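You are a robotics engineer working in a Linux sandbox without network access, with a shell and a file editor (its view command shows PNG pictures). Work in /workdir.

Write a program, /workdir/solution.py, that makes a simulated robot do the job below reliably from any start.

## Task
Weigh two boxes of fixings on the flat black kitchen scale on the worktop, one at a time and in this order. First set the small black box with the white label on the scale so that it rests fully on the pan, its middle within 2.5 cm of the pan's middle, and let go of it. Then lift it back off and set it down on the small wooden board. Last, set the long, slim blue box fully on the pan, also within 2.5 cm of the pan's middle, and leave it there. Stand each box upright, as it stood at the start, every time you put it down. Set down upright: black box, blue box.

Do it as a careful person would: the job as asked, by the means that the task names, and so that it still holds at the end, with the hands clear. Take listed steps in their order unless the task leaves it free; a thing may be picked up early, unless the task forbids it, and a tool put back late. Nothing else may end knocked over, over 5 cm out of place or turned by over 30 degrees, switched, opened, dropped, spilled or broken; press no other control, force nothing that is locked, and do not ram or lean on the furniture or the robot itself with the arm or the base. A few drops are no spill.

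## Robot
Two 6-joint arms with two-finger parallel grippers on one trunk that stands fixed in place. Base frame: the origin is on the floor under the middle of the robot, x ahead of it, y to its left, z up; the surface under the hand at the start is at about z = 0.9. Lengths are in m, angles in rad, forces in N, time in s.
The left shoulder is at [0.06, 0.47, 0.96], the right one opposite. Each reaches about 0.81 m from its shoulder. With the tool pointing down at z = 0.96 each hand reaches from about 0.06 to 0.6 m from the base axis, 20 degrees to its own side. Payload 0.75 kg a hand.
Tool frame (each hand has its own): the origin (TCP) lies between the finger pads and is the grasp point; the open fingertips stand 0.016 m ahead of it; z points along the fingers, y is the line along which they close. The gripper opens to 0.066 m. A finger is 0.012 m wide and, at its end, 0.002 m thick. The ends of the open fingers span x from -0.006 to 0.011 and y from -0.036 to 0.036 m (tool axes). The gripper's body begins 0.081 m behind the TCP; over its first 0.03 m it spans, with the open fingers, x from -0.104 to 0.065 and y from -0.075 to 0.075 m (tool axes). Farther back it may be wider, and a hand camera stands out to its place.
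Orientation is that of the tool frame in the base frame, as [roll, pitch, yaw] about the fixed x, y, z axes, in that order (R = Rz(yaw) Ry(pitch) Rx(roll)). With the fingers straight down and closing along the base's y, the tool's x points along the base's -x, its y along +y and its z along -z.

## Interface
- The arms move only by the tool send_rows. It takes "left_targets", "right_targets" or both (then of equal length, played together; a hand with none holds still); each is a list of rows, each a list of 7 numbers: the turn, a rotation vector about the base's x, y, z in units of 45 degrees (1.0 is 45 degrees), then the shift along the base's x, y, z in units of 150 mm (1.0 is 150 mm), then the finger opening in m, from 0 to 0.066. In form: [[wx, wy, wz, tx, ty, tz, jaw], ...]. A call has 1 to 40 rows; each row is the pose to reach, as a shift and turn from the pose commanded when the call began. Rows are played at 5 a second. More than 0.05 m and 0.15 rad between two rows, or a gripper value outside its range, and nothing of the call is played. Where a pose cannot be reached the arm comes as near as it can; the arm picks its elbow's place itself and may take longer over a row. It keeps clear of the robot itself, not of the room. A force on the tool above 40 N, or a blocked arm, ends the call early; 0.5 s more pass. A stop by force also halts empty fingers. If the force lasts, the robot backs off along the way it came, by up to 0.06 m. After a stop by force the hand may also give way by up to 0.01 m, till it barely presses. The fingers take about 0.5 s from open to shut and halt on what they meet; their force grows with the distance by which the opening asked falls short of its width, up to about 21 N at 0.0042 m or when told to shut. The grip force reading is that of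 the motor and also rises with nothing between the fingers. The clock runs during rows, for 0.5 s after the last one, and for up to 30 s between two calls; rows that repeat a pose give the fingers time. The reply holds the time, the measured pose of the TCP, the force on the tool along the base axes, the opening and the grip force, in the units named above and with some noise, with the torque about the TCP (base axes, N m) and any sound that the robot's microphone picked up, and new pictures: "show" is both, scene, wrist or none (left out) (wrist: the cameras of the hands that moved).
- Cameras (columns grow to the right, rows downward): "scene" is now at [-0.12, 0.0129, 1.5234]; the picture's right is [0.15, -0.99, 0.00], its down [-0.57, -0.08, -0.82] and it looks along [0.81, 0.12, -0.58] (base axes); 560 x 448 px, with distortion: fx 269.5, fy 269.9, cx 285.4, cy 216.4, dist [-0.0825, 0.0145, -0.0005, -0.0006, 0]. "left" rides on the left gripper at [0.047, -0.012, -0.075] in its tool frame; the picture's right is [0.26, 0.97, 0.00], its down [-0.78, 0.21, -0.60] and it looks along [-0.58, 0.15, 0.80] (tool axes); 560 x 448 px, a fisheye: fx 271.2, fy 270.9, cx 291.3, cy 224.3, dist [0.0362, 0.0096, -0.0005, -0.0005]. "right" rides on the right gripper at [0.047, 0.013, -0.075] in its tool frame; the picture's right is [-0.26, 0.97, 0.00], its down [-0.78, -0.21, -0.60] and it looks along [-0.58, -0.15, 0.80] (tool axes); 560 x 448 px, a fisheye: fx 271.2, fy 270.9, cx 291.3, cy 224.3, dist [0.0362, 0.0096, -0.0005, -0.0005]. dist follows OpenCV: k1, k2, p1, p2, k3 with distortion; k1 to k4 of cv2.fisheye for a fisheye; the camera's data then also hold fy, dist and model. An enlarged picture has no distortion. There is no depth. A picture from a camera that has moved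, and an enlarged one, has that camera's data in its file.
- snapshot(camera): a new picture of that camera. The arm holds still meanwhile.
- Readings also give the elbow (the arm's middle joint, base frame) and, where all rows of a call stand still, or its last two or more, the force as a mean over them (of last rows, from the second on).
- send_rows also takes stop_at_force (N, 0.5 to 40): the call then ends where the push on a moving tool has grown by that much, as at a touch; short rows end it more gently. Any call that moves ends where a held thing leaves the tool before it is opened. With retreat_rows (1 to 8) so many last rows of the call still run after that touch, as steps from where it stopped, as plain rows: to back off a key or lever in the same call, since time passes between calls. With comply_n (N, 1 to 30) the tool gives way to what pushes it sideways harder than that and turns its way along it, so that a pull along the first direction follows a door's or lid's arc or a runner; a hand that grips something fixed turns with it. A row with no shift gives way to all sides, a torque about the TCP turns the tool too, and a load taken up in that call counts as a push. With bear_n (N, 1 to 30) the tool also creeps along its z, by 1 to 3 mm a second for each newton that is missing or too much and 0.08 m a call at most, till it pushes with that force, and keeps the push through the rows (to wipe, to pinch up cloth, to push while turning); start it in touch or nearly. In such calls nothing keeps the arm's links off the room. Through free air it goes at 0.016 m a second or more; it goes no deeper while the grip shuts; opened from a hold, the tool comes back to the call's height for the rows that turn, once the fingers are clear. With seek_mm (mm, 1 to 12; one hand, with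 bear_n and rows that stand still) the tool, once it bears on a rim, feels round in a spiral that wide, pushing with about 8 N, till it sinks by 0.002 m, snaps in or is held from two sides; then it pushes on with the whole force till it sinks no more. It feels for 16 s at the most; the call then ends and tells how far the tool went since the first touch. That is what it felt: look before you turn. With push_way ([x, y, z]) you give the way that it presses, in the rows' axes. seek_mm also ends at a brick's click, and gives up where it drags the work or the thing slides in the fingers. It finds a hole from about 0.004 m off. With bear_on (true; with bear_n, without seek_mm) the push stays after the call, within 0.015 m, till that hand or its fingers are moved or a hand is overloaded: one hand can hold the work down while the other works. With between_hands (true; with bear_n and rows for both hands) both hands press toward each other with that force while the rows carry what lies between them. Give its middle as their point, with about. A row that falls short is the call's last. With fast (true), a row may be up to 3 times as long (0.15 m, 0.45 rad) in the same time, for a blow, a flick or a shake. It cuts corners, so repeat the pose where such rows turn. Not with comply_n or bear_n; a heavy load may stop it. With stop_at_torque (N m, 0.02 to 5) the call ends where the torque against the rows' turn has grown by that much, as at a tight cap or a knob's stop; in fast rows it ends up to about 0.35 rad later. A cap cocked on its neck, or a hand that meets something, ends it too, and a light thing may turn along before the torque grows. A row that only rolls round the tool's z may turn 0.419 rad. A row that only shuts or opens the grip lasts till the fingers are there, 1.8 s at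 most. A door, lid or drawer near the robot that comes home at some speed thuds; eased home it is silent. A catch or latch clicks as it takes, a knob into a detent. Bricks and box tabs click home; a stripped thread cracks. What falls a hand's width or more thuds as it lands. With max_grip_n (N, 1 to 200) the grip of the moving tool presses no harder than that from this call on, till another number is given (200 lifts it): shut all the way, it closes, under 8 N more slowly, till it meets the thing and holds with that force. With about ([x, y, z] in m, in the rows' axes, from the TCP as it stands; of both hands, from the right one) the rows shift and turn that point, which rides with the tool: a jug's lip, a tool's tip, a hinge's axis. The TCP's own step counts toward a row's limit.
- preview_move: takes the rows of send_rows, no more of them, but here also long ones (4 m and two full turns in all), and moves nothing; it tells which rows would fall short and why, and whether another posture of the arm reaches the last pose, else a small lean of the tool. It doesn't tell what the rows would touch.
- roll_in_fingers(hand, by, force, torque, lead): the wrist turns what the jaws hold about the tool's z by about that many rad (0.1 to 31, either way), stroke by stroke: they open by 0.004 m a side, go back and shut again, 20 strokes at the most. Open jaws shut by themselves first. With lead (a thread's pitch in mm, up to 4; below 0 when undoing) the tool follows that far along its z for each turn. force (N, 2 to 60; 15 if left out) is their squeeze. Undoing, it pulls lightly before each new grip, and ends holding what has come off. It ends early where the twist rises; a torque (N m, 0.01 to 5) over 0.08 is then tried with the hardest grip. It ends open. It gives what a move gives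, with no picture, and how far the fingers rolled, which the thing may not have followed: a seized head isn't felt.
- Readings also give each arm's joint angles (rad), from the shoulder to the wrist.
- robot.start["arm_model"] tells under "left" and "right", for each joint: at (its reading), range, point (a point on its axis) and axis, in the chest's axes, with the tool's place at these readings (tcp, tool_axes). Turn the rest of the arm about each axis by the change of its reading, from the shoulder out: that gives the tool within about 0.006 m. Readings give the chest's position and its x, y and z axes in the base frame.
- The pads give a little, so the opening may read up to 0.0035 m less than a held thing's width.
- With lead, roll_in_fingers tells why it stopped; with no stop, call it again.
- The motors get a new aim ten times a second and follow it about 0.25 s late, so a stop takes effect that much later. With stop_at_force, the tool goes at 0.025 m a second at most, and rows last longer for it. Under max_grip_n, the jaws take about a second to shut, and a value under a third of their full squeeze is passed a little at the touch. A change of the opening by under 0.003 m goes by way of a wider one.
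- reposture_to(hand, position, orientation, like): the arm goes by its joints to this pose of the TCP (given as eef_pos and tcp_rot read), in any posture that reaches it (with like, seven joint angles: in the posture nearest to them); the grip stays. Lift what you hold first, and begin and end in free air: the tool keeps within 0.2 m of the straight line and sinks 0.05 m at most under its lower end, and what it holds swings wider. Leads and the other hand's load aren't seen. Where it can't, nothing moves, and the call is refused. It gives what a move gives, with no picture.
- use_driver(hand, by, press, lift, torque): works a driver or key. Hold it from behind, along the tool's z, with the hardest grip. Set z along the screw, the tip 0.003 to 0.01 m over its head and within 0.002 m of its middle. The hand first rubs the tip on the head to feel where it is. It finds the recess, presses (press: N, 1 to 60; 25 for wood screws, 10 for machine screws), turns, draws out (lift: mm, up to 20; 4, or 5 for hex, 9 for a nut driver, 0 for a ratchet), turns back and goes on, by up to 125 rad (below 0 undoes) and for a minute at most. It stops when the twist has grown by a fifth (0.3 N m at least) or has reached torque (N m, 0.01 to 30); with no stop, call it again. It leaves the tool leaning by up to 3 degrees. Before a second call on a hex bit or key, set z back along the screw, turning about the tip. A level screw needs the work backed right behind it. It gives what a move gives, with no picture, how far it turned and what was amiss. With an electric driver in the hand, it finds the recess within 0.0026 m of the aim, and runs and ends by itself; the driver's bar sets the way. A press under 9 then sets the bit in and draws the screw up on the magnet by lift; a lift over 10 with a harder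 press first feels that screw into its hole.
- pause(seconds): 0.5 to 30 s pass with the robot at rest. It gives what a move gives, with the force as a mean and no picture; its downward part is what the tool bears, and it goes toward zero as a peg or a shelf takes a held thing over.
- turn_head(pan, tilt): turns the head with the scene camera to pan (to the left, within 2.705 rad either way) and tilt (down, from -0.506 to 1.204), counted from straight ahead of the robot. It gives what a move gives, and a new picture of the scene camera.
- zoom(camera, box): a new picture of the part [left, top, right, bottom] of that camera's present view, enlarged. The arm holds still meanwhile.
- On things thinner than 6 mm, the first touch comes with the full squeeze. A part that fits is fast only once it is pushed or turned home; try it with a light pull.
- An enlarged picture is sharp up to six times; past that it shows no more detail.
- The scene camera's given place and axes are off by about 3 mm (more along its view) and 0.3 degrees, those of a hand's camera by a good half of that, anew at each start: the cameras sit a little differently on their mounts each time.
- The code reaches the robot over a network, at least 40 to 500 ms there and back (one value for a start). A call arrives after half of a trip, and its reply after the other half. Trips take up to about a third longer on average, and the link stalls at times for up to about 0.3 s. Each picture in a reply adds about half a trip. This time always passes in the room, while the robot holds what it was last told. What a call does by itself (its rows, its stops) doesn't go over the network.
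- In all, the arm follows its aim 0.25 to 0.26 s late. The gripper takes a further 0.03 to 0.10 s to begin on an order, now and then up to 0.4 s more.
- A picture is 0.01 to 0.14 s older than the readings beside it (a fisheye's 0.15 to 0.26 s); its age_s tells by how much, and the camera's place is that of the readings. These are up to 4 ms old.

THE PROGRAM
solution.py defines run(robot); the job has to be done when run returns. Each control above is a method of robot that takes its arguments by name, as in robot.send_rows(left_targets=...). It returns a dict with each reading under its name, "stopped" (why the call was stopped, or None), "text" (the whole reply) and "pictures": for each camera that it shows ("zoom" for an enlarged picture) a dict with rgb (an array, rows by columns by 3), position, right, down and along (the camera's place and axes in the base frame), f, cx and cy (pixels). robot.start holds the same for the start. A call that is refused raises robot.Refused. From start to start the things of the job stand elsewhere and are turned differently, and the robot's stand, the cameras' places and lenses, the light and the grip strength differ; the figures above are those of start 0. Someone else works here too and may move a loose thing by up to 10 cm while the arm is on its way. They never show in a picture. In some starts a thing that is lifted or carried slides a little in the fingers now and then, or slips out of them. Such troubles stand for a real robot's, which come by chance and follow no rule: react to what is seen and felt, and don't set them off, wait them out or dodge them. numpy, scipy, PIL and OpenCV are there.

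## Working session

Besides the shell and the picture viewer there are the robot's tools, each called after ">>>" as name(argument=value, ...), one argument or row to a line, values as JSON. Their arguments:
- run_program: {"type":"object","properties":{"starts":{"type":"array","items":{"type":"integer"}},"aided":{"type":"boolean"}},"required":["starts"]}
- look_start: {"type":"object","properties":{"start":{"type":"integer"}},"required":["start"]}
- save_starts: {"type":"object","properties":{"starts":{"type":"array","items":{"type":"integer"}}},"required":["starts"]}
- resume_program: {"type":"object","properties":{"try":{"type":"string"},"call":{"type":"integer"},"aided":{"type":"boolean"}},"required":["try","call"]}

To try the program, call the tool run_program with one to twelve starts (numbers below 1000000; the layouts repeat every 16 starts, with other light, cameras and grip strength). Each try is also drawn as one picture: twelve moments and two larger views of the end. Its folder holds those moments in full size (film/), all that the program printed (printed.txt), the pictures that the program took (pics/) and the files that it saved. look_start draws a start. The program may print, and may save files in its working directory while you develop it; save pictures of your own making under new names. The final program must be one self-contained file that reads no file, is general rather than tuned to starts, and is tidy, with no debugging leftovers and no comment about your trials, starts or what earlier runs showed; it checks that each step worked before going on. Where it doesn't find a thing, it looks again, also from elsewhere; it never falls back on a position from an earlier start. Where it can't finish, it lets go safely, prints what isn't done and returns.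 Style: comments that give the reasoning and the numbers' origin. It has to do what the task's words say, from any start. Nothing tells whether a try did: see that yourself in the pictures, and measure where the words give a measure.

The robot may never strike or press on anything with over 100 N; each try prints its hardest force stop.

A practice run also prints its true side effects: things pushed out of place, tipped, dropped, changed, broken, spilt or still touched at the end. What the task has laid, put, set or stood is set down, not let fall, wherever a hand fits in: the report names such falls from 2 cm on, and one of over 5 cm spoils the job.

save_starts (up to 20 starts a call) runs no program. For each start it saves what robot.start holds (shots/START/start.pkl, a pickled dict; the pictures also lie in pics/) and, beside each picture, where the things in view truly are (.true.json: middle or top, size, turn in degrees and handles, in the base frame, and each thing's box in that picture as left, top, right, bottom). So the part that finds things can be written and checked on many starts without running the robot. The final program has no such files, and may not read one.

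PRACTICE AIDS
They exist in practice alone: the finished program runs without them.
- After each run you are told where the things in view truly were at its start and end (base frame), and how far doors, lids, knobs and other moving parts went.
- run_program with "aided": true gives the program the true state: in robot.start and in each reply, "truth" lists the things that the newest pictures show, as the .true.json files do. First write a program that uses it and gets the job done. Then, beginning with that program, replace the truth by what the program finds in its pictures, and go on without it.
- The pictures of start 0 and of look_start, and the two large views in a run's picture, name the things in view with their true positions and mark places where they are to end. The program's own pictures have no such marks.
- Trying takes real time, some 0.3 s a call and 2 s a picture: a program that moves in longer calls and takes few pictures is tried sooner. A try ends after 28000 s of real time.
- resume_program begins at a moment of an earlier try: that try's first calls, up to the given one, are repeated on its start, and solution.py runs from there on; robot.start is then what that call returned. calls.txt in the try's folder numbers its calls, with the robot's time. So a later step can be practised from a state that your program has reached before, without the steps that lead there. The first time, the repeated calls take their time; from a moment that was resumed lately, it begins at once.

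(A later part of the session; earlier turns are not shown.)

```bash
cd /workdir/dev; cat p5_scene.py p6_plan.py
```

```text
# ---------------------------------------------------------------------------
# Keeping track of the things with the head camera
# ---------------------------------------------------------------------------

# Pan and tilt of the head: the first shows the whole worktop, the others are for looking again.
HEAD_POSES = ((0.0, 0.75), (0.3, 0.7), (-0.3, 0.7))


class Scene:
    """poses: where the things rest; a box in a hand is not among them.
    set_down: the boxes that a hand has stood where they are, rather than lost there."""

    def __init__(self, robot):
        self.robot, self.arms = robot, [Arm(robot, name) for name in ("left", "right")]
        self.poses, self.set_down = {}, set()
        self.head_error = np.eye(4)
        self.wide = self.worktop = None

    def pose_of(self, box):
        return next((arm.box_pose for arm in self.arms if arm.box is box), self.poses.get(box))

    def without(self, *things):
        return {thing: pose for thing, pose in self.poses.items() if thing not in things}

    def cover_robot(self, view, arms):
        for arm in arms:
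            view.cover_balls(arm.balls(arm.joints), BALL_RADII + 0.012)
            if arm.box:
                view.cover_thing(arm.box, arm.box_pose, 0.01)
        return view

    def head_view(self, picture):
        return self.cover_robot(View(picture, camera_pose(picture) @ self.head_error), self.arms)

    def wide_view(self, pan, tilt):
        self.wide = self.head_view(self.robot.turn_head(pan=pan, tilt=tilt)["pictures"]["scene"])
        return self.wide

    def locate_hand(self, arm, poses, view=None):
        """Learn from the hand's camera where the hand truly is among these things."""
        view = self.cover_robot(view or arm.view(), [other for other in self.arms if other is not arm])
        if arm.box:
            view.cover_thing(arm.box, arm.box_pose, 0.002)
        return arm.locate(view, poses, dict.fromkeys(poses, spread(0, 1, 0.002, 0)))

    def close_view(self):
        """An enlarged picture of just the things; a pixel is about a millimetre in it."""
        pixels = self.wide.project(np.concatenate([to_world(pose, thing.corners)
                                                   for thing, pose in self.poses.items()]))
        size = np.array(self.wide.covered.shape[::-1])
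        half = size * np.clip((np.ptp(pixels, axis=0) / size).max() / 2 + 0.03, 0.15, 0.5)
        middle = np.clip((pixels.min(0) + pixels.max(0)) / 2, half, size - half)
        box = [int(value) for value in (*(middle - half), *(middle + half))]
        return self.head_view(self.robot.zoom(camera="scene", box=box)["pictures"]["zoom"])

    def orient(self, view):
        """Only a close picture tells the two ends of the board and of the black box apart."""
        for thing in self.without(SCALE, BLUE_BOX):
            poses = self.poses[thing] @ make_pose(turn(2, [0, np.pi]), np.zeros(3))
            kept, turned = (Fit(view, {**self.poses, thing: pose}, {thing: spread(0, 2, 0.005, 0)}) for pose in poses)
            if turned.merit(thing) > max(kept.merit(thing), 0) + 20:
                self.poses = turned.poses

    def calibrate(self, view):
        """The things' known sizes tell how the head camera sits, above all how high."""
        before = view.pose
        in_camera_axes = block_diag(before[:3, :3], before[:3, :3])
        fit = Fit(view, self.poses, dict.fromkeys(self.poses, spread(0, 1.5, 0.003, 0)),
                  in_camera_axes @ spread(0.2, 0.2, 0.002, 0.007))
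        if fit.share(*self.poses) > 0.6:
            self.poses = fit.poses
            self.head_error = self.head_error @ np.linalg.inv(before) @ view.pose

    def compare(self, view):
        """The refined poses of the things that are still in their places, or hidden by an arm."""
        poses = dict(self.poses)
        for thing, pose in self.poses.items():
            near, far = (Fit(view, self.poses, {thing: spread(0, yaw, across, 0)})
                         for yaw, across in ((2, 0.003), (6, 0.015)))
            fit = far if far.share(thing) > near.share(thing) + 0.12 and far.found[thing] > near.found[thing] else near
            if near.seen[thing] > 0.12 * view.picture["f"]:     # about 0.1 m of edge
                poses[thing] = fit.poses[thing]
                if fit.share(thing) < 0.55 or thing.apart(pose, poses[thing]) > 0.012:
                    del poses[thing]
        return poses

    def disturbed(self):
        """Has someone moved a thing?"""
        return len(self.compare(self.close_view())) < len(self.poses)

    def track(self):
        """Refine the poses; returns the things that have to be searched for."""
        view = self.close_view()
        self.orient(view)
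        if self.worktop is None:
            self.calibrate(view)
        poses = self.compare(view)
        self.poses.update(poses)
        return [thing for thing in THINGS if thing in self.poses and thing not in poses]

    def find(self, view, things):
        """Search a picture for these things; returns those not found."""
        poses = self.without(*things)
        for thing in things:
            fit = search(view, thing, poses)
            if thing in BOXES and (fit is None or fit.share(thing) < 0.8):
                fits = [fit, search(view, thing, poses, fallen=True)]
                fit = max(filter(None, fits), key=lambda fit: fit.merit(thing), default=None)
            if fit and fit.share(thing) > 0.6 and fit.found[thing] > 0.17 * view.picture["f"]:
                poses[thing] = fit.poses[thing]
        self.poses.update(poses)
        return [thing for thing in things if thing not in poses]

    def refresh(self, from_scratch=False):
        """Bring all poses up to date. What is missing is looked for with the head turned
        several ways, then with the cameras of the hands."""
        if from_scratch and self.worktop:
            view = self.wide_view(*HEAD_POSES[0])
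            for thing in THINGS:
                self.find(view, [thing])
        missing = self.track() if self.worktop else THINGS
        for viewpoint in (*HEAD_POSES, *self.arms):
            if missing:
                view = (self.wide_view(*viewpoint) if viewpoint in HEAD_POSES
                        else self.locate_hand(viewpoint, self.without(*missing)).view)
                missing = self.find(view, missing) or self.track()
        if missing:
            raise Setback("the " + " and the ".join(thing.name for thing in missing) + " cannot be found")
        self.worktop = self.worktop or Worktop(self.head_view(self.wide.picture), self.poses)


# ---------------------------------------------------------------------------
# Planning. Neither hand reaches everywhere, so a box may have to be stood on the worktop
# in between for the other hand to take over. A cost of 1 weighs like one such extra move.
# ---------------------------------------------------------------------------

IMPOSSIBLE = 20
STAND_OFF = 0.085               # back along the fingers; their tips then clear the box by 2.5 cm
CARRY_Z = WORKTOP_Z + 0.045     # a carried box's foot: low, but well over the scale and the board
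OVERHEAD_Z = 1.165              # 2.5 cm over the top of the blue box when it stands on the scale
PAN_MIDDLE, PAN_HALF = np.array([0, 0.018]), np.array([0.073, 0.070])   # in the scale's axes

Move = namedtuple("Move", "arm box grip start end")


def make_grips(box, headings, leans, depth):
    """Tool poses in the box's axes that pinch it over its middle, so that it hangs upright."""
    rot = np.array([turn(2, heading * DEG) @ turn(1, np.pi - lean * DEG)
                    for heading in headings for lean in leans])
    return make_pose(rot, (box.half[2] - depth) * UP - rot @ PINCH)


# The fingers span only the black box's narrow side, but either side of the blue one.
GRIPS = {BLACK_BOX: make_grips(BLACK_BOX, (90, 270), (10, 25, 38, 48, 57, 65), 0.028),
         BLUE_BOX: make_grips(BLUE_BOX, (0, 90, 180, 270), (25, 45, 60, 75), 0.05)}


def backed(tool, distance):
    return shifted(tool, -distance * tool[..., :3, 2])


def lifted(box, pose):
    return shifted(pose, (CARRY_Z - box.lowest(pose))[..., None] * UP)


def hover(arm, box, pose, grip):
    """The tool's pose with the box lifted. A stretched arm also draws in a little, or the lift
    would straighten its elbow."""
    tool = lifted(box, pose) @ grip
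    reach = wrist_of(tool) - arm.shoulder
    return shifted(tool, -np.clip(length(reach) - 0.565, 0, 0.015)[..., None] * unit(reach * [1, 1, 0]))


def ramp(value, good, bad):
    """A cost that is 0 up to a good value, 1 at a bad one, and soars beyond."""
    share = np.maximum((value - good) / (bad - good), 0)
    return share ** 2 + 100 * np.maximum(share - 1, 0)


def nearness(middles, radii, obstacles):
    """The cost of balls coming near things. The tall box tips at a light touch."""
    cost = 0
    for thing, pose in obstacles.items():
        good, bad = {BLUE_BOX: (0.06, 0.015), BLACK_BOX: (0.035, 0.008)}.get(thing, (0.022, 0.004))
        cost = cost + ramp((thing.distance(pose, middles) - radii).min(-1), good, bad)
    return cost


def joint_cost(joints):
    margin = np.minimum(joints - JOINT_LOW, JOINT_HIGH - joints)
    return ramp(margin, np.array([0.3, 0.1, 0.42, 0.3, 0.35, 0.3]), 0) @ [0.4, 0.4, 2.0, 0.4, 0.8, 0.4]


def posture_cost(arm, joints, obstacles):
    middles = arm.balls(joints)
    x, y, z = np.moveaxis(middles, -1, 0)
    # The free space: over the worktop, little wider than the robot, short of the back wall,
    # under the wall cupboards, and in front of the robot's own neck.
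    free = np.minimum.reduce([z - WORKTOP_Z + 0.1 * (x < 0.2), 0.6 - np.abs(y), 0.85 - x,
                              np.maximum(0.55 - x, 1.35 - z), np.maximum(x, np.abs(y) - 0.2)])
    return (joint_cost(joints) + ramp((free - BALL_RADII).min(-1), 0.022, 0.004)
            + nearness(middles, BALL_RADII, obstacles))


def park_posture(arm):
    """High and to the side, out of the head camera's way, with the hand's camera on the things."""
    tool = make_pose(turn(2, -arm.side * 55 * DEG) @ turn(1, 155 * DEG), [0.30, 0.38 * arm.side, 1.19])
    return inverse(shifted(tool, -arm.shoulder))


def overhead(arm, joints):
    """The posture, raised at shoulder and elbow until the whole hand is higher than all the things."""
    changes = np.array(list(itertools.product(np.arange(0, -0.9, -0.025), np.arange(-14, 7) * 0.05)))
    raised = joints + changes @ np.eye(6)[1:3]
    lowest = (arm.balls(raised)[..., 2] - BALL_RADII)[:, :len(HAND_BALLS)].min(1)
    moved = length(arm.pose_at(raised)[:, :3, 3] - arm.pose_at(joints)[:3, 3])
    return raised[np.argmin(posture_cost(arm, raised, {}) + 100 * np.maximum(OVERHEAD_Z - lowest, 0) + 10 * moved)]


def hold_cost(arm, box, grips, stops, obstacles):
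    """For each grip and stop: the cost of coming in, gripping there and lifting."""
    tool = stops @ grips[:, None]
    joints = arm.joints_for(np.stack([tool, backed(tool, STAND_OFF), hover(arm, box, stops, grips[:, None])]))
    cost = joint_cost(joints).max(0)
    likely = cost < IMPOSSIBLE
    cost[likely] = np.max([posture_cost(arm, part[likely], obstacles) for part in joints], 0)
    # The more the hand leans, the lower its camera hangs beside a box that slips out.
    return cost + 0.1 * (1 + grips[:, None, 2, 2])


def stand(box, points, like, poses):
    """Upright poses of the box over these points, at every 20 degrees from its present heading."""
    rot = turn(2, np.arange(0, 360, 20) * DEG + np.arctan2(like[1, 0], like[0, 0]))
    return rest_on_support(box, make_pose(rot, points[:, None]).reshape(-1, 4, 4), poses)


def seat(box, pose, plate, plate_pose):
    """How far a box is from the middle of the pan or the board, and how far inside its rim."""
    middle, half = (PAN_MIDDLE, PAN_HALF) if plate is SCALE else (0, plate.half[:2])
    corners = to_local(plate_pose, to_world(pose, box.corners))[..., :2] - middle
    return length(corners.mean(-2)), (half - np.abs(corners)).min((-1, -2))


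def goals_on(plate, box, start, poses):
    """Poses on the pan or the board, and their costs. Of the 2.5 cm that the task allows on
    the pan, half is kept for errors."""
    steps = np.arange(-1, 2) * 0.008 if plate is SCALE else np.arange(-4, 5) * 0.014
    offsets = np.array(list(itertools.product(steps, steps, [0])))
    offsets[:, :2] += PAN_MIDDLE * (plate is SCALE)
    goals = stand(box, to_world(poses[plate], offsets), start, poses)
    off, inside = seat(box, goals, plate, poses[plate])
    cost = ramp(off, 0, 0.012) if plate is SCALE else (off / 0.022) ** 2
    others = {thing: pose for thing, pose in poses.items() if thing in BOXES}
    return goals, cost + ramp(inside, 0.015, 0.005) + nearness(to_world(goals, box.rim), 0, others)


def free_spots(box, start, poses, worktop):
    """Poses on the bare worktop, and their costs; the tall box should not hide anything."""
    points = GRID[::3, ::3].reshape(-1, 3)
    points = points[(worktop.room(points) > 0.05) & (points[:, 0] < 0.72) & (np.abs(points[:, 1]) < 0.42)]
    spots = stand(box, points, start, {})
    middles = spots[:, :3, 3]
    cost = ramp(worktop.room(middles), 0.10, 0.045) + nearness(to_world(spots, box.rim), 0, poses)
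    for thing, pose in poses.items():
        if BLUE_BOX in (thing, box):
            to_spot, to_thing = (middles - worktop.eye)[:, :2], (pose[:3, 3] - worktop.eye)[:2]
            in_front = (length(to_spot) < length(to_thing)) == (box is BLUE_BOX)
            cost += 0.5 * in_front * (length(unit(to_spot) - unit(to_thing)) < 0.1)
    return spots, cost


def plan(scene, box, start, poses, goals):
    """The cheapest chain of moves that brings the box to one of the goals: (cost, moves).
    poses: all other things.  goals: poses and their costs."""
    holder = next((arm for arm in scene.arms if arm.box is box), None)
    groups = [(start[None], np.zeros(1)), free_spots(box, start, poses, scene.worktop), goals]
    stops, stop_cost = (np.concatenate([group[k][group[1] < IMPOSSIBLE] for group in groups]) for k in (0, 1))
    is_goal = np.arange(len(stops)) >= len(stops) - (goals[1] < IMPOSSIBLE).sum()
    way = twist_between(start, stops)
    onward = length(stops[:, :3, 3] - goals[0][goals[1].argmin(), :3, 3])
    stop_cost += 0.1 * length(way[:, :3]) + length(way[:, 3:]) + onward * ~is_goal
    stop_cost[0] = np.inf

    # A hold is an arm, a grip, and the side on which the arm passes the tall box: to change
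    # sides with a load it would have to rise over that box.
    grips = np.concatenate([GRIPS[box], [holder.grip]]) if holder else GRIPS[box]
    holds, costs = [], []
    for arm in scene.arms:
        cost = hold_cost(arm, box, grips, stops, poses)
        to_tall = poses[BLUE_BOX][:3, 3] - arm.shoulder if BLUE_BOX in poses else np.zeros(3)
        sides = np.cross(to_tall, wrist_of(stops @ grips[:, None]) - arm.shoulder)[..., 2]
        for side in (-1, 1):
            holds += [(arm, grip) for grip in grips]
            costs.append(cost + 2 * (side * sides < 0) * (length(to_tall) < 0.62))
    costs = np.concatenate(costs)
    if holder:
        costs[:, 0] = [0 if arm is holder and np.array_equal(grip, holder.grip) else np.inf for arm, grip in holds]

    best = IMPOSSIBLE, []
    for _ in range(8):
        total, chain = cheapest_chain(costs, stop_cost, is_goal)
        if total > best[0] - 0.3:
            break
        moves = [Move(holds[hold][0], box, holds[hold][1], stops[here], stops[there]) for hold, here, there in chain]
        tight = [carry_cost(scene, move, poses) for move in moves]
        if total + 2 * sum(tight) < best[0]:
            best = total + 2 * sum(tight), moves
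        # Try for better, with the tightest move made dearer, and those that are much like it.
        hold, here, there = chain[np.argmax(tight)]
        same_arm = [arm is holds[hold][0] for arm, _ in holds]
        costs[hold, here] += 1
        costs[np.ix_(same_arm, box.apart(stops, stops[there]) < 0.05)] += 0.5
    return best


def cheapest_chain(costs, stop_cost, is_goal):
    """From stop 0 to a goal in up to four moves: the cost, and (hold, stop, next stop) of each."""
    to_go = np.where(is_goal, 0, np.inf)
    for _ in range(4):
        finish = costs + stop_cost + to_go
        through = 1 + costs + finish.min(1)[:, None]
        to_go = np.where(is_goal, 0, through.min(0))
    chain, here = [], 0
    while to_go[0] < IMPOSSIBLE and not is_goal[here]:
        hold = through[:, here].argmin()
        chain.append((hold, here, finish[hold].argmin()))
        here = chain[-1][2]
    return to_go[0], chain


def carry_cost(scene, move, poses):
    arm, box, grip, start, end = move
    ends = arm.joints_for(hover(arm, box, np.array([start, end]), grip))
    return route(scene, arm, *ends, poses, box, grip)[1]


def route(scene, arm, start, end, poses, box=None, grip=None):
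    """A way between two postures, as joint angles, and the cost of its tightest spot. It is a
    cubic curve whose two inner control points are improved by random trial. A carried box
    is kept upright and as low as may be."""
    share = np.linspace(0, 1, 25)[:, None]
    bulges = np.c_[3 * share * (1 - share) ** 2, 3 * share ** 2 * (1 - share)]

    def rate(controls):
        detour = bulges @ controls
        joints = start + share * (end - start) + detour[..., :6]
        cost = 0
        if box:
            pose = arm.pose_at(joints) @ np.linalg.inv(grip)
            if tilt_of(pose[0, 0]) < 20 * DEG:
                level = righted(pose)
                pose = shifted(level, wrist_of(pose @ grip) - wrist_of(level @ grip))
            rise = np.maximum(detour[..., 6], 0)
            pose = shifted(lifted(box, pose), rise[..., None] * UP)
            joints = arm.joints_for(pose @ grip)
            cost = (nearness(to_world(pose, box.rim), 0, poses) + 15 * rise
                    + np.clip(1 - scene.worktop.room(pose[..., :3, 3]) / 0.06, 0, 1))
        cost = cost + posture_cost(arm, joints, poses)
        steps = np.abs(np.diff(joints, axis=1))
        travel = length(steps * [0.5, 0.5, 0.35, 0.15, 0.2, 0.1]).sum(1)
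        # A way may begin or end in a tight spot; only what goes beyond that counts against it.
        worst = cost.max(1) - cost[:, [0, -1]].max(1) + ramp(steps.max((1, 2)), 0.3, 0.6)
        return 3 * cost.mean(1) + 0.3 * worst + 2 * travel, worst, joints

    random = np.random.default_rng(0)
    best = np.zeros((1, 2, 7))
    for width in (1, 0.6, 0.35, 0.2, 0.1):
        noise = random.standard_normal((200, 2, 7)) * random.random((200, 1, 1))
        controls = np.concatenate([best, best[random.integers(len(best), size=200)]
                                   + width * noise * [0.8, 0.9, 0.9, 0.6, 0.8, 0.6, 0.2]])
        total, worst, joints = rate(controls)
        order = np.argsort(total)
        best = controls[order[:8]]
    return joints[order[0]], worst[order[0]]


def next_move(scene, box, plate):
    """The first move toward standing the box on the plate. If the tall box is much in the way,
    that is a move that sets it aside."""
    def plan_among(others, start, plate):
        return plan(scene, box, start, others, goals_on(plate, box, start, others))

    cost, moves = plan_among(scene.without(box), scene.pose_of(box), plate)
    if box is BLACK_BOX and box in scene.poses and cost > 3:
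        free_cost, wanted = plan_among(scene.without(*BOXES), scene.poses[box], plate)
        if wanted and free_cost < cost - 1.8:
            if plate is SCALE:
                wanted += plan_among(scene.without(*BOXES), wanted[-1].end, BOARD)[1]
            moves = moves_aside(scene, wanted) or moves
    if not moves:
        raise Setback(f"no way is found to bring the {box.name} to the {plate.name}")
    return moves[0]


def moves_aside(scene, wanted):
    """Moves that take the blue box out of the way of the wanted ones, if possible to a spot
    from which one move brings it to the pan."""
    start, others = scene.poses[BLUE_BOX], scene.without(BLUE_BOX)
    spots, cost = free_spots(BLUE_BOX, start, others, scene.worktop)
    for move in wanted:
        way = np.linspace(*move.arm.joints_for(np.array([move.start, move.end]) @ move.grip), 8)
        swept = to_world(move.arm.pose_at(way) @ np.linalg.inv(move.grip), move.box.rim)
        cost += 2 * nearness(move.arm.balls(way).reshape(-1, 3), np.tile(BALL_RADII, 8), {BLUE_BOX: spots})
        cost += 2 * nearness(swept.reshape(-1, 3), 0, {BLUE_BOX: spots})
    plates = scene.without(*BOXES)
    from_spot, onto_pan = (np.concatenate([hold_cost(arm, BLUE_BOX, GRIPS[BLUE_BOX], stops, plates) for arm in scene.arms])
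                           for stops in (spots, goals_on(SCALE, BLUE_BOX, start, plates)[0]))
    cost += np.minimum((from_spot + onto_pan.min(1)[:, None]).min(0), 1.5)
    return plan(scene, BLUE_BOX, start, others, (spots, cost))[1]
```

```bash
cd /workdir/dev; cat p7_job.py wrap.py build.sh; cat t14.py t18.py ev.py
```

```text
# ---------------------------------------------------------------------------
# Handling the boxes
# ---------------------------------------------------------------------------

def leave_start(arm):
    """The fingertips start as low as the tall box's top, so they rise first, and fold in
    a little, as the arm may be stretched."""
    inward = unit((arm.shoulder - arm.tool[:3, 3]) * [1, 1, 0])
    arm.go_straight(shifted(arm.tool, 0.045 * (UP + inward)), CARRY_PACE)
    arm.follow(np.linspace(arm.joints, park_posture(arm), 12), FREE_PACE)


def travel(scene, arm, joints):
    way, tightest = route(scene, arm, arm.joints, joints, scene.poses, arm.box, arm.grip)
    if tightest > 12:       # some millimetres tighter than a plan may be, as poses have been refined since
        raise Setback(f"the {arm.name} arm has no clear way")
    arm.follow(way, CARRY_PACE if arm.box else FREE_PACE)


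def park(scene, arm):
    """Up first, then across: a thing that has been moved meanwhile is not hit that way."""
    if length(arm.joints - park_posture(arm)) > 0.1:
        for joints in (overhead(arm, arm.joints), park_posture(arm)):
            arm.follow(route(scene, arm, arm.joints, joints, scene.poses)[0], FREE_PACE)


def sight(scene, arm, view=None):
    """Look with the hand's camera. Returns the things' poses as it sees them, or None if one
    that should be in plain view is not there."""
    fit = scene.locate_hand(arm, scene.poses, view)
    if all(fit.seen[thing] < 150 or fit.share(thing) > 0.45 for thing in scene.poses):
        return fit.poses
    return None


def aim(scene, arm, box):
    poses = sight(scene, arm)
    if poses is None:
        raise Setback(f"the {arm.name} hand does not see the things where they were")
    return poses[box]


def pick(scene, arm, box, grip):
    """Come down behind the box in stages, looking at each whether all is still in its place,
    then slide the open fingers over it and close them."""
    for height in (1, 0.4, 0):
        stand_off = arm.joints_for(backed(aim(scene, arm, box) @ grip, STAND_OFF))
        travel(scene, arm, stand_off + height * (overhead(arm, stand_off) - stand_off))
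        if scene.disturbed():
            raise Setback("something has been moved")

    # The last stop outside the box has the fingertips 8 mm before it. From there on the open
    # fingers have only 5 mm to spare on each side of the black box, so the aim is checked twice more.
    distances = np.arange(0, STAND_OFF, 0.002)
    tips = to_world(grip, np.outer(0.016 - distances, UP))
    mouth = distances[box.distance(np.eye(4), tips) < 0.008].max()
    for here, there in itertools.pairwise((STAND_OFF, mouth, mouth / 2, 0)):
        pose = aim(scene, arm, box)
        if here < STAND_OFF:
            arm.settle(backed(pose @ grip, here))
        arm.depth = STAND_OFF - there
        arm.go_straight(backed(pose @ grip, there))
    arm.settle(pose @ grip)

    width = 2 * np.abs(grip[:3, 1]) @ box.half
    arm.set_jaw(*np.arange(OPEN - 0.005, width - 0.008, -0.005), 0)
    if abs(arm.width - width) > 0.005:      # the pads give by up to 3.5 mm
        raise Setback(f"the fingers did not close on the {box.name}")
    # Closing has centred the box between the fingers and squared it to them.
    off = twist_between(np.eye(4), np.linalg.inv(pose @ grip) @ arm.tool)
    arm.box, arm.grip, arm.depth = box, grip @ twisted(np.eye(4), off * [0, 1, 0, 1, 0, 1]), 0
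    del scene.poses[box]
    scene.set_down.discard(box)


def check_hold(arm):
    """See how the box sits in the fingers: it can slide and swing only between their faces.
    Returns the picture."""
    view, axes = arm.view(), arm.tool[:3, :3]
    view.cover_thing(arm.box, arm.box_pose, -0.002, covered=0)      # it is nearer than the fingertips
    play = block_diag(axes, axes) @ np.diag([0.7 * DEG, 3 * DEG, 0.7 * DEG, 0.004, 0.0007, 0.004])
    from_pinch = arm.box_pose[:3, 3] - to_world(arm.tool, PINCH[None])[0]
    play[3:] += np.cross(play[:3].T, from_pinch).T
    fit = Fit(view, {arm.box: arm.box_pose}, {arm.box: play})
    if fit.share(arm.box) > 0.45:
        arm.grip = np.linalg.inv(fit.poses[arm.box]) @ arm.tool
    return view


def lower(arm, end):
    """Bring the held box down on its place, the last bit in steps of 5 mm, until the arm no
    longer follows. The force reading is too full of friction to tell the touch."""
    tool = end @ arm.grip
    arm.go_straight(shifted(tool, 0.014 * UP))
    height, pressed = arm.tool[2, 3] - tool[2, 3], 0
    # A stall above the expected height is more likely friction, which yields within 2 cm.
    # Should the scale or the board be gone, the worktop is at most 2 cm further down.
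    while pressed < (0.008 if height < 0.004 else 0.02) and height > -0.025:
        arm.go_straight(shifted(tool, (height - 0.005) * UP))
        sunk, height = height - (arm.tool[2, 3] - tool[2, 3]), arm.tool[2, 3] - tool[2, 3]
        pressed = pressed + 0.005 - sunk if sunk < 0.0025 else 0


def let_go(scene, arm):
    """Open slowly, and draw the fingers straight back off the box."""
    if arm.box:
        scene.poses[arm.box] = rest_on_support(arm.box, righted(arm.box_pose), scene.poses)
        arm.box, arm.grip, arm.depth = None, None, STAND_OFF
    tool = arm.tool
    arm.set_jaw(*np.arange(arm.width + 0.002, OPEN - 0.004, 0.005), OPEN)
    depth, arm.depth = arm.depth, 0
    for share in (0.25, 0.55, 1):
        arm.go_straight(backed(tool, share * depth))


def make_move(scene, box, plate):
    """One pick and place toward standing the box on the plate."""
    arm, carried, grip, _, end = next_move(scene, box, plate)
    pick(scene, arm, carried, grip)
    arm.go_straight(hover(arm, carried, arm.box_pose, arm.grip))
    view = check_hold(arm)
    for under_way in (False, True, True, True):
        if scene.disturbed() or not sight(scene, arm, view):
            scene.refresh()
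            if carried is not box:
                break
            end = next_move(scene, box, plate).end
        elif under_way:
            lower(arm, end)
            let_go(scene, arm)
            scene.set_down.add(carried)
            return
        travel(scene, arm, arm.joints_for(hover(arm, carried, end, arm.grip)))
        view = check_hold(arm)
    raise Setback(f"the place for the {carried.name} is in doubt")


def put_away(scene, arm):
    """Stand the held box on the nearest free spot or, if the arm cannot go there, where it is."""
    check_hold(arm)
    spots = free_spots(arm.box, arm.box_pose, scene.poses, scene.worktop)
    moves = plan(scene, arm.box, arm.box_pose, scene.poses, spots)[1]
    if moves:
        with contextlib.suppress(Setback):
            travel(scene, arm, arm.joints_for(hover(arm, arm.box, moves[0].end, arm.grip)))
    if arm.holds():
        lower(arm, rest_on_support(arm.box, righted(arm.box_pose), scene.poses))
        let_go(scene, arm)


def clear_hands(scene):
    """From any state to both hands empty, open and parked."""
    for arm in scene.arms:
        if scene.wide is None:
            leave_start(arm)
        if arm.box and arm.holds():
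            put_away(scene, arm)
        if arm.box:         # lost: it is somewhere under the hand, so go straight up
            scene.poses[arm.box] = rest_on_support(arm.box, righted(arm.box_pose), scene.poses)
            arm.box = arm.grip = None
            arm.follow(np.linspace(arm.joints, overhead(arm, arm.joints), 12), CARRY_PACE)
        if arm.depth or arm.jaw < OPEN:
            let_go(scene, arm)
        park(scene, arm)


# ---------------------------------------------------------------------------
# The job
# ---------------------------------------------------------------------------

STEPS = ((BLACK_BOX, SCALE), (BLACK_BOX, BOARD), (BLUE_BOX, SCALE))
ROUNDS = 20     # one move each; an undisturbed job takes three to six


def is_placed(scene, box, plate):
    """Set down upright and wholly on the pan or the board; on the pan also within 2 cm of its
    middle, which leaves 5 mm of the task's measure for the error of seeing it."""
    off, inside = seat(box, scene.poses[box], plate, scene.poses[plate])
    return (box in scene.set_down and tilt_of(scene.poses[box]) < 5 * DEG
            and inside > 0.001 and (plate is BOARD or off < 0.02))


def run(robot):
    scene = Scene(robot)
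    wanted = to_do = STEPS
    troubled = False
    for rounds_left in range(ROUNDS + 2, 0, -1):
        try:
            clear_hands(scene)
            scene.refresh(from_scratch=troubled)
            troubled = False
            if is_placed(scene, *STEPS[0]):
                wanted = STEPS[1:]      # the black box is weighed; the rest must hold at the end
            to_do = [step for step in wanted if not is_placed(scene, *step)]
            if not to_do:
                print("Done: the black box was weighed and stands on the board, the blue box on the scale.")
                return
            if rounds_left > 2:         # the last two rounds only put down what is still held
                make_move(scene, *to_do[0])
        except (Setback, robot.Refused) as trouble:
            print(f"Starting afresh: {trouble}.")
            troubled = True
            for arm in scene.arms:
                if not (arm.box or arm.depth):
                    arm.forget_error()  # it may have been learnt from a thing that had been moved
    for box, plate in to_do:
        print(f"Not done: the {box.name} is not set on the {plate.name}.")


# ======================= development wrapper =======================
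import pickle, time, traceback, sys
np.set_printoptions(precision=1, suppress=True, linewidth=200)
TN = {'brad box': BLACK_BOX, 'shim box': BLUE_BOX, 'kitchen scale': SCALE, 'veneered panel': BOARD}
UU = np.array([1 / DEG] * 3 + [1000] * 3)
DBG = dict(n=0, log=[], truth={}, pics=0, t=0, fits=[], scene=None, quiet=False)
LINES = []
def say(*a): LINES.append(f"[{DBG['n']} {DBG['t']:.0f}s] " + ' '.join(map(str, a)))
def pp(p): return f"({p[0,3]*1e3:.1f},{p[1,3]*1e3:.1f},{p[2,3]*1e3:.1f}) yaw {np.arctan2(p[1,0],p[0,0])/DEG:.1f} tilt {tilt_of(p)/DEG:.1f}"
class Proxy:
    def __init__(s, r): s.r = r; s.start = r.start; s.Refused = r.Refused; s.see(r.start)
    def see(s, reply):
        for t in reply.get('truth') or []:
            if t['name'] in TN and 'centre' in t:
                v = (tuple(t['centre']), t.get('yaw'), t.get('tilt'))
                if DBG['truth'].get(t['name']) != v: say('      TRUTH', TN[t['name']].name, *v)
                DBG['truth'][t['name']] = v
    def __getattr__(s, name):
        def call(**kw):
            reply = getattr(s.r, name)(**kw); DBG['n'] += 1; DBG['t'] = reply.get('time', DBG['t'])
            DBG['log'].append((DBG['n'], name, kw, {k: v for k, v in reply.items() if k != 'pictures'}))
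            if reply.get('stopped'): say('STOPPED', reply['stopped'])
            for line in reply.get('text', '').split('\n'):
                if 'sound' in line or 'hear' in line: say('SOUND', line)
            s.see(reply); return reply
        return call
def overlay(view, poses, things, tag):
    im = (255 * (np.asarray(view.picture['rgb']) / 255.) ** .7).astype(np.uint8); im[view.covered > 0, 0] //= 2
    for t in things:
        _, px, n, _, _, seen = view.outline(t, poses[t], poses)
        if not seen.any(): continue
        m, ok = view.nearest_edges(px[seen], n[seen], t.edges['contrast'][seen], 2.5)
        for p, g in zip(px[seen], ok & (abs(m) < 1.5)): cv2.circle(im, tuple(np.round(p * 16).astype(int).tolist()), 18, (0, 255, 0) if g else (255, 0, 0), -1, cv2.LINE_AA, 4)
    cv2.putText(im, f"{DBG['n']} {tag}", (5, 16), 0, .5, (255, 255, 0), 1)
    cv2.imwrite(f"o_{DBG['n']:03d}_{tag}.jpg", im[..., ::-1])
_fit = Fit.__init__
def fit_init(self, view, poses, spreads, camera_spread=None, pivot=None):
    who = sys._getframe(1).f_code.co_name; pose0 = view.pose; poses0 = dict(poses)
    _fit(self, view, poses, spreads, camera_spread, pivot)
    if who == '<genexpr>': who = sys._getframe(2).f_code.co_name
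    if who in ('search', 'orient'): return
    if who == 'compare' and list(spreads.values())[0][3, 3] > .01 and self.strain < .5: return
    DBG['fits'].append(dict(n=DBG['n'], who=who, picture=view.picture, covered=np.packbits(view.covered), pose=pose0, poses={t.name: p for t, p in poses0.items()},
                            spreads={t.name: p for t, p in spreads.items()}, camera_spread=camera_spread, pivot=pivot, truth=dict(DBG['truth'])))
    say('   fit', who, ' '.join(f"{t.name[:4]} {self.share(t):.2f}/{self.seen[t]:.0f}" for t in spreads), f"strain {self.strain:.1f}",
        self.twist * UU if camera_spread is not None else '', *[twist_between(poses0[t], self.poses[t]) * UU for t in spreads if len(spreads) == 1 and t is not FINGERS])
    overlay(view, self.poses, list(self.poses) if who == 'compare' else list(spreads), who)
Fit.__init__ = fit_init
def traced(name, after=None):
    f = globals()[name]
    def g(*a, **k):
        if not after: say(name)
        r = f(*a, **k)
        if after: say(name, after(r, *a))
        return r
    globals()[name] = g
def desc(m):
    t0, t1 = m.start @ m.grip, m.end @ m.grip
    az = lambda t: round(np.arctan2(t[1, 2], t[0, 2]) / DEG)
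    return f"{m.arm.name} {m.box.name[:4]} lean {round(180-tilt_of(t0)/DEG)} az {az(t0)}->{az(t1)} {m.start[:2,3]*1e3}->{m.end[:2,3]*1e3}"
traced('plan', lambda r, *a: f"{r[0]:.2f} " + ' | '.join(desc(m) for m in r[1]))
traced('pick', lambda r, sc, arm, *a: f"width {arm.width} box {pp(arm.box_pose)}")
traced('check_hold', lambda r, *a: f"width {a[-1].width} box {pp(a[-1].box_pose)}")
traced('lower', lambda r, *a: f"box {pp(a[-2].box_pose)} wanted {pp(a[-1])}")
traced('sight', lambda r, sc, arm, *a: f"{r is not None} " + (f"held {pp(arm.box_pose)}" if arm.box else ''))
traced('is_placed', lambda r, sc, box, plate: f"{r} {box.name} {plate.name} {np.array(seat(box, sc.poses[box], plate, sc.poses[plate]))*1e3}")
traced('route', lambda r, *a: f'{r[1]:.2f} q3 {r[0][:,2].min():.2f} q5 {r[0][:,4].min():.2f}')
traced('search', lambda r, v, t, *a: f"{t.name} {pp(r.poses[t])} share {r.share(t):.2f}/{r.seen[t]:.0f} merit {r.merit(t):.0f}" if r else 'none')
_refresh = Scene.refresh
def refresh(self, *a, **k):
    r = _refresh(self, *a, **k); say('refresh', r, '; '.join(f"{t.name[:4]} {pp(p)}" for t, p in self.poses.items())); return r
Scene.refresh = refresh
_sb = Setback.__init__
def sb(self, *a): say('SETBACK', *a); _sb(self, *a)
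Setback.__init__ = sb
_run = run
def run(robot):
    try: _run(Proxy(robot))
    except Exception: traceback.print_exc(file=sys.stdout)
    say('END cpu', round(time.process_time()))
    open('trace.txt', 'w').write('\n'.join(LINES) + '\n')
    for l in LINES:
        if any(k in l for k in ('STOPPED', 'SOUND')): print(l[:130])
    pickle.dump((DBG['log'], DBG['fits']), open('log.pkl', 'wb'))
#!/bin/sh
cd /workdir/dev
cat p1_geo.py p2_vis.py p3_find.py p4_arm.py p5_scene.py p6_plan.py p7_job.py > ../solution.py
[ "$1" = final ] || cat wrap.py >> ../solution.py
cd ..; python3 -c "import solution" && wc -l solution.py
from lg import *
from scipy.optimize import least_squares
BY={t.name:t for t in THINGS}
def refit(f):
    v=View(f['picture'],f['pose']); v.covered=np.unpackbits(f['covered'])[:v.covered.size].reshape(v.covered.shape)
    return v,Fit(v,{BY[k]:p for k,p in f['poses'].items()},{BY[k]:p for k,p in f['spreads'].items()},f['camera_spread'],f['pivot'])
def model(box,p):
    w,d,h=box.half*2; lw,lt,lb,dw,y1,z1,y2,z2=p/1e3
    E=[]; half=np.array([w+dw,d+dw,h+dw])/2; axes=np.eye(3)
    def ed(a,b,*k,**kw): return edge(a,b,*k,spacing=length(np.subtract(a,b))/20,**kw)
    for k,a,b in itertools.product(range(3),(-1,1),(-1,1)):
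        face,side=a*axes[k-1],b*axes[k-2]
        if k==0 and a==1 and b==-1: continue
        E.append(ed((face+side-axes[k])*half,(face+side+axes[k])*half,face,side,DARK if box is BLACK_BOX else BLUE))
    for sg in(-1,1):
        y=sg*d/2; f=[0,sg,0]; t,b=h/2-lt,h/2-lb
        E+=[ed([-lw/2,y,t],[lw/2,y,t],f,UP,BRIGHT,True),ed([-lw/2,y,b],[lw/2,y,b],f,-UP,BRIGHT,True)]+[ed([s*lw/2,y,t],[s*lw/2,y,b],f,[s,0,0],BRIGHT,True) for s in(-1,1)]
    E+=[ed([-w/2.2,-d/2+y1,h/2+z1],[w/2.2,-d/2+y1,h/2+z1],[0,-.3,.95],[0,-.5,-.85],BRIGHT,True),ed([-w/2.2,-d/2+y2,h/2+z2],[w/2.2,-d/2+y2,h/2+z2],UP,[0,1,0],BRIGHT,True)]
    return np.concatenate(E)
if __name__=='__main__':
  for box,p in ((BLACK_BOX,np.array([46,11,44,0,0,-.5,5,.5])),(BLUE_BOX,np.array([37.5,9,36,0,0,-.5,2.5,.5]))):
    V=[]
    for run in sys.argv[1:]:
        for f in load(run)[1]:
            if f['who'] in('locate','check_hold') and box.name in f['spreads']:
                v,fit=refit(f)
                if fit.seen[box]>450: V.append([v,fit.poses[box]])
    for s in range(8):
        d=dict(pickle.load(open(f'../runs/005_start{s}/log.pkl','rb'))); n='brad box' if box is BLACK_BOX else 'shim box'
        if n in d:
            v=View(d[n]['pictures']['zoom']); V.append([v,Fit(v,tposes(s),{box:spread(0,1,.005,.006)}).poses[box]])
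    p0=p.copy()
    for reach in (5,3,2.5):
        obs=[]; E=model(box,p)
        for v,P in V:
            _,px,n,size,_,seen=v.outline(box,P,{},E); m,ok=v.nearest_edges(px,n,E['contrast'],reach); ok&=seen; obs.append((ok,(px+m[:,None]*n)[ok],n[ok]))
        def res(x):
            E=model(box,x[:8])
            return np.concatenate([((v.project(to_world(twisted(P,t/1e3),E['at'][ok]))-px)*n).sum(1) for (v,P),t,(ok,px,n) in zip(V,x[8:].reshape(-1,6),obs)]+[(x[:8]-p0)*.5,x[8:]*.02])
        r=least_squares(res,np.r_[p,np.zeros(6*len(V))],loss='cauchy',f_scale=.5,max_nfev=15); p=r.x[:8]
        for a,t in zip(V,r.x[8:].reshape(-1,6)): a[1]=twisted(a[1],t/1e3)
        print(box.name,len(V),p,np.median(abs(r.fun)),np.mean(abs(r.fun)<1))
from t17 import *
np.set_printoptions(precision=0)
for s,f in wides().items():
    if len(sys.argv)>1 and str(s) not in sys.argv: continue
    sc,v=wide(s,f); T=tposes(s); P={}; out=[]; t0=time.time()
    for t in THINGS:
        fit=search(v,t,P); P[t]=fit.poses[t]; out.append(f"{t.name[:4]} {(twist_between(T[t],P[t])*U)[2:5]} {fit.share(t):.2f}")
    print(s,' | '.join(out),f'{time.time()-t0:.0f}s')
"""event summary of runs: python3 ev.py 009"""
import sys,re,glob,numpy as np
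for d in sorted(glob.glob(f'/workdir/runs/{sys.argv[1]}_start*'),key=lambda d:int(d.split('start')[-1])):
    out=[]; last={}; held=None; lo={}
    for l in open(d+'/trace.txt'):
        n=l.split()[0][1:]
        if m:=re.search(r'TRUTH (\w+).* \((.*)\) (\S+) (\S+)',l):
            p=np.array(eval(m[2]))
            if m[1] in last and not held and np.linalg.norm(p-last[m[1]])>.008 or m[1] in('scale','board') and m[1] in last and np.linalg.norm(p-last[m[1]])>.004: out.append(f'{n}:MOVED {m[1]} {((p-last[m[1]])*1e3).round()}')
            last[m[1]]=p
        if ' pick ' in l: held=True
        if ' lower ' in l: held=False
        if m:=re.search(r'fit check_hold (\w+) (\S+)/(\d+) strain (\S+) +(\[.*\])',l):
            if float(m[4])>1.6 or float(m[2])<.7: out.append(f'{n}:hold {m[1]} {m[2]}/{m[3]} '+re.sub(' +',' ',m[5]))
        if m:=re.search(r'fit (locate|compare)',l):
            for a,b,c in re.findall(r'(\w{4}) (\d\.\d\d)/(\d+)',l):
                if int(c)>150: k=m[1][0]+a; lo[k]=min(lo.get(k,(1,"")),(float(b),n))
        if 'SETBACK' in l or 'STOPPED' in l or 'SOUND' in l: out.append(n+':'+l.split('] ')[1].strip()[:75])
    print(d.split('start')[-1],' | '.join(out),' '.join(f'{k}={v[0]}@{v[1]}' for k,v in lo.items() if v[0]<.62))
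```

```bash
cd /workdir/dev; cat lg.py; python3 ev.py 009; ls ../runs | tail -30
```

```text
import sys; sys.path.insert(0,'/workdir')
from pt import *
def load(r): return pickle.load(open(f'/workdir/runs/{r}/log.pkl','rb'))
SH={'left':np.array([.06,.47,.96]),'right':np.array([.06,-.47,.96])}
if __name__=='__main__':
    log,fits=load(sys.argv[1]); a,b=map(int,sys.argv[2:4]); np.set_printoptions(precision=3)
    for n,name,kw,r in log:
        if name=='send_rows' and a<=n<=b:
            h='left' if 'left_targets' in kw else 'right'; rows=np.array(kw[h+'_targets'])
            print(n,h[0],len(rows),(rows[-1,3:6]*150).round(1),(np.array(r[h+'_eef_pos'])*1e3).round(1),inverse(shifted(rpose(h,r),-SH[h])),r[h+'_ft_force'],round(float(length(np.array(r[h+'_ft_force'])))),r[h+'_width'],r[h+'_grip_force'])
0 80:SETBACK something has been moved | 107:MOVED board [ 46. -21.   0.] | 108:hold blue 0.47/675 [ 5.9 -2.8 -0.2 2.5 5.9 -5.5] | 112:hold blue 0.48/668 [-1.9 0.9 -0. -0.9 -2.1 -1.1] cblue=0.55@139 cboar=0.02@109 cblac=0.17@110
2  lboar=0.47@97
3 51:SETBACK something has been moved lboar=0.58@137
4 52:MOVED black [51. 27.  0.] | 53:SETBACK something has been moved | 81:hold blac 0.66/1077 [ 0. 0. 0.1 -0.1 0.1 0. ] | 113:hold blac 0.68/591 [-0.1 -0.7 0.3 0.2 0. -0.1] cblac=0.04@56
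6 14:MOVED black [ 44. -25.   0.] | 16:SETBACK the right hand does not see the things where they were cblac=0.07@19 lboar=0.6@13 lblac=0.18@16
7 103:hold blue 0.43/672 [ 1.2 -1.2 0.2 -1.4 -1.5 -2.9] | 107:hold blue 0.47/647 [16.9 -7.4 -0.1 6.1 14.2 -1.1] | 115:MOVED blue [-33. -49. -92.] cblue=0.0@121
8 107:hold blac 0.37/600 [-0.3 -1.3 0.4 -0.7 0.2 7.8] | 110:hold blac 0.33/576 [-0.1 -0.4 -0. -0.4 -0. 0.5] 
9 16:MOVED black [ 12. -59.   0.] | 17:MOVED black [ 2. -9.  0.] | 17:SETBACK something has been moved | 30:SETBACK the right hand does not see the things where they were | 43:SETBACK the right hand does not see the things where they were | 56:SETBACK the right hand does not see the things where they were | 69:SETBACK the right hand does not see the things where they were | 82:SETBACK the right hand does not see the things where they were | 95:SETBACK the right hand does not see the things where they were | 108:SETBACK the right hand does not see the things where they were | 121:SETBACK the right hand does not see the things where they were | 134:SETBACK the right hand does not see the things where they were | 147:SETBACK the right hand does not see the things where they were | 160:SETBACK the right hand does not see the things where they were | 173:SETBACK the right hand does not see the things where they were | 186:SETBACK the right hand does not see the things where they were | 199:SETBACK the right hand does not see the things where they were | 212:SETBACK the right hand does not see the things where they were | 225:SETBACK the right hand does not see the things where they were | 238:SETBACK the right hand does not see the things where they were | 251:SETBACK the right hand does not see the things where they were | 264:SETBACK the right hand does not see the things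 where they were cblue=0.53@8 cscal=0.5@17 cblac=0.0@20 lblue=0.34@30
10 10:SETBACK the blue box cannot be found | 16:SETBACK the blue box cannot be found | 22:SETBACK the blue box cannot be found | 28:SETBACK the blue box cannot be found | 34:SETBACK the blue box cannot be found | 40:SETBACK the blue box cannot be found | 46:SETBACK the blue box cannot be found | 52:SETBACK the blue box cannot be found | 58:SETBACK the blue box cannot be found | 64:SETBACK the blue box cannot be found | 70:SETBACK the blue box cannot be found | 76:SETBACK the blue box cannot be found | 82:SETBACK the blue box cannot be found | 88:SETBACK the blue box cannot be found | 94:SETBACK the blue box cannot be found | 100:SETBACK the blue box cannot be found | 106:SETBACK the blue box cannot be found | 112:SETBACK the blue box cannot be found | 118:SETBACK the blue box cannot be found | 124:SETBACK the blue box cannot be found | 130:SETBACK the blue box cannot be found | 136:SETBACK the blue box cannot be found cblue=0.18@101
11  
12 16:MOVED black [44. -1.  0.] | 17:MOVED black [11.  0.  0.] | 17:SETBACK something has been moved | 43:hold blac 0.66/819 [ 0.3 -0.3 0.2 0.4 0. -0.2] | 76:hold blac 0.69/600 [ 0.9 -0.8 0.9 -0.6 0.5 -0.2] cblac=0.27@20 lboar=0.45@106
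13 11:SETBACK the blue box cannot be found | 16:SETBACK the blue box cannot be found | 21:SETBACK the blue box cannot be found | 26:SETBACK the blue box cannot be found | 31:SETBACK the blue box cannot be found | 36:SETBACK the blue box cannot be found | 41:SETBACK the blue box cannot be found | 46:SETBACK the blue box cannot be found | 51:SETBACK the blue box cannot be found | 56:SETBACK the blue box cannot be found | 61:SETBACK the blue box cannot be found | 66:SETBACK the blue box cannot be found | 71:SETBACK the blue box cannot be found | 76:SETBACK the blue box cannot be found | 81:SETBACK the blue box cannot be found | 86:SETBACK the blue box cannot be found | 91:SETBACK the blue box cannot be found | 96:SETBACK the blue box cannot be found | 101:SETBACK the blue box cannot be found | 106:SETBACK the blue box cannot be found | 111:SETBACK the blue box cannot be found | 116:SETBACK the blue box cannot be found lscal=0.36@95 lblac=0.0@71
005_start2
005_start3
005_start4
005_start5
005_start6
005_start7
006_start0
006_start9
007_start0
007_start1
008_start0
008_start1
008_start2
008_start3
008_start4
008_start5
008_start6
008_start7
009_start0
009_start10
009_start11
009_start12
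009_start13
009_start2
009_start3
009_start4
009_start6
009_start7
009_start8
009_start9
```

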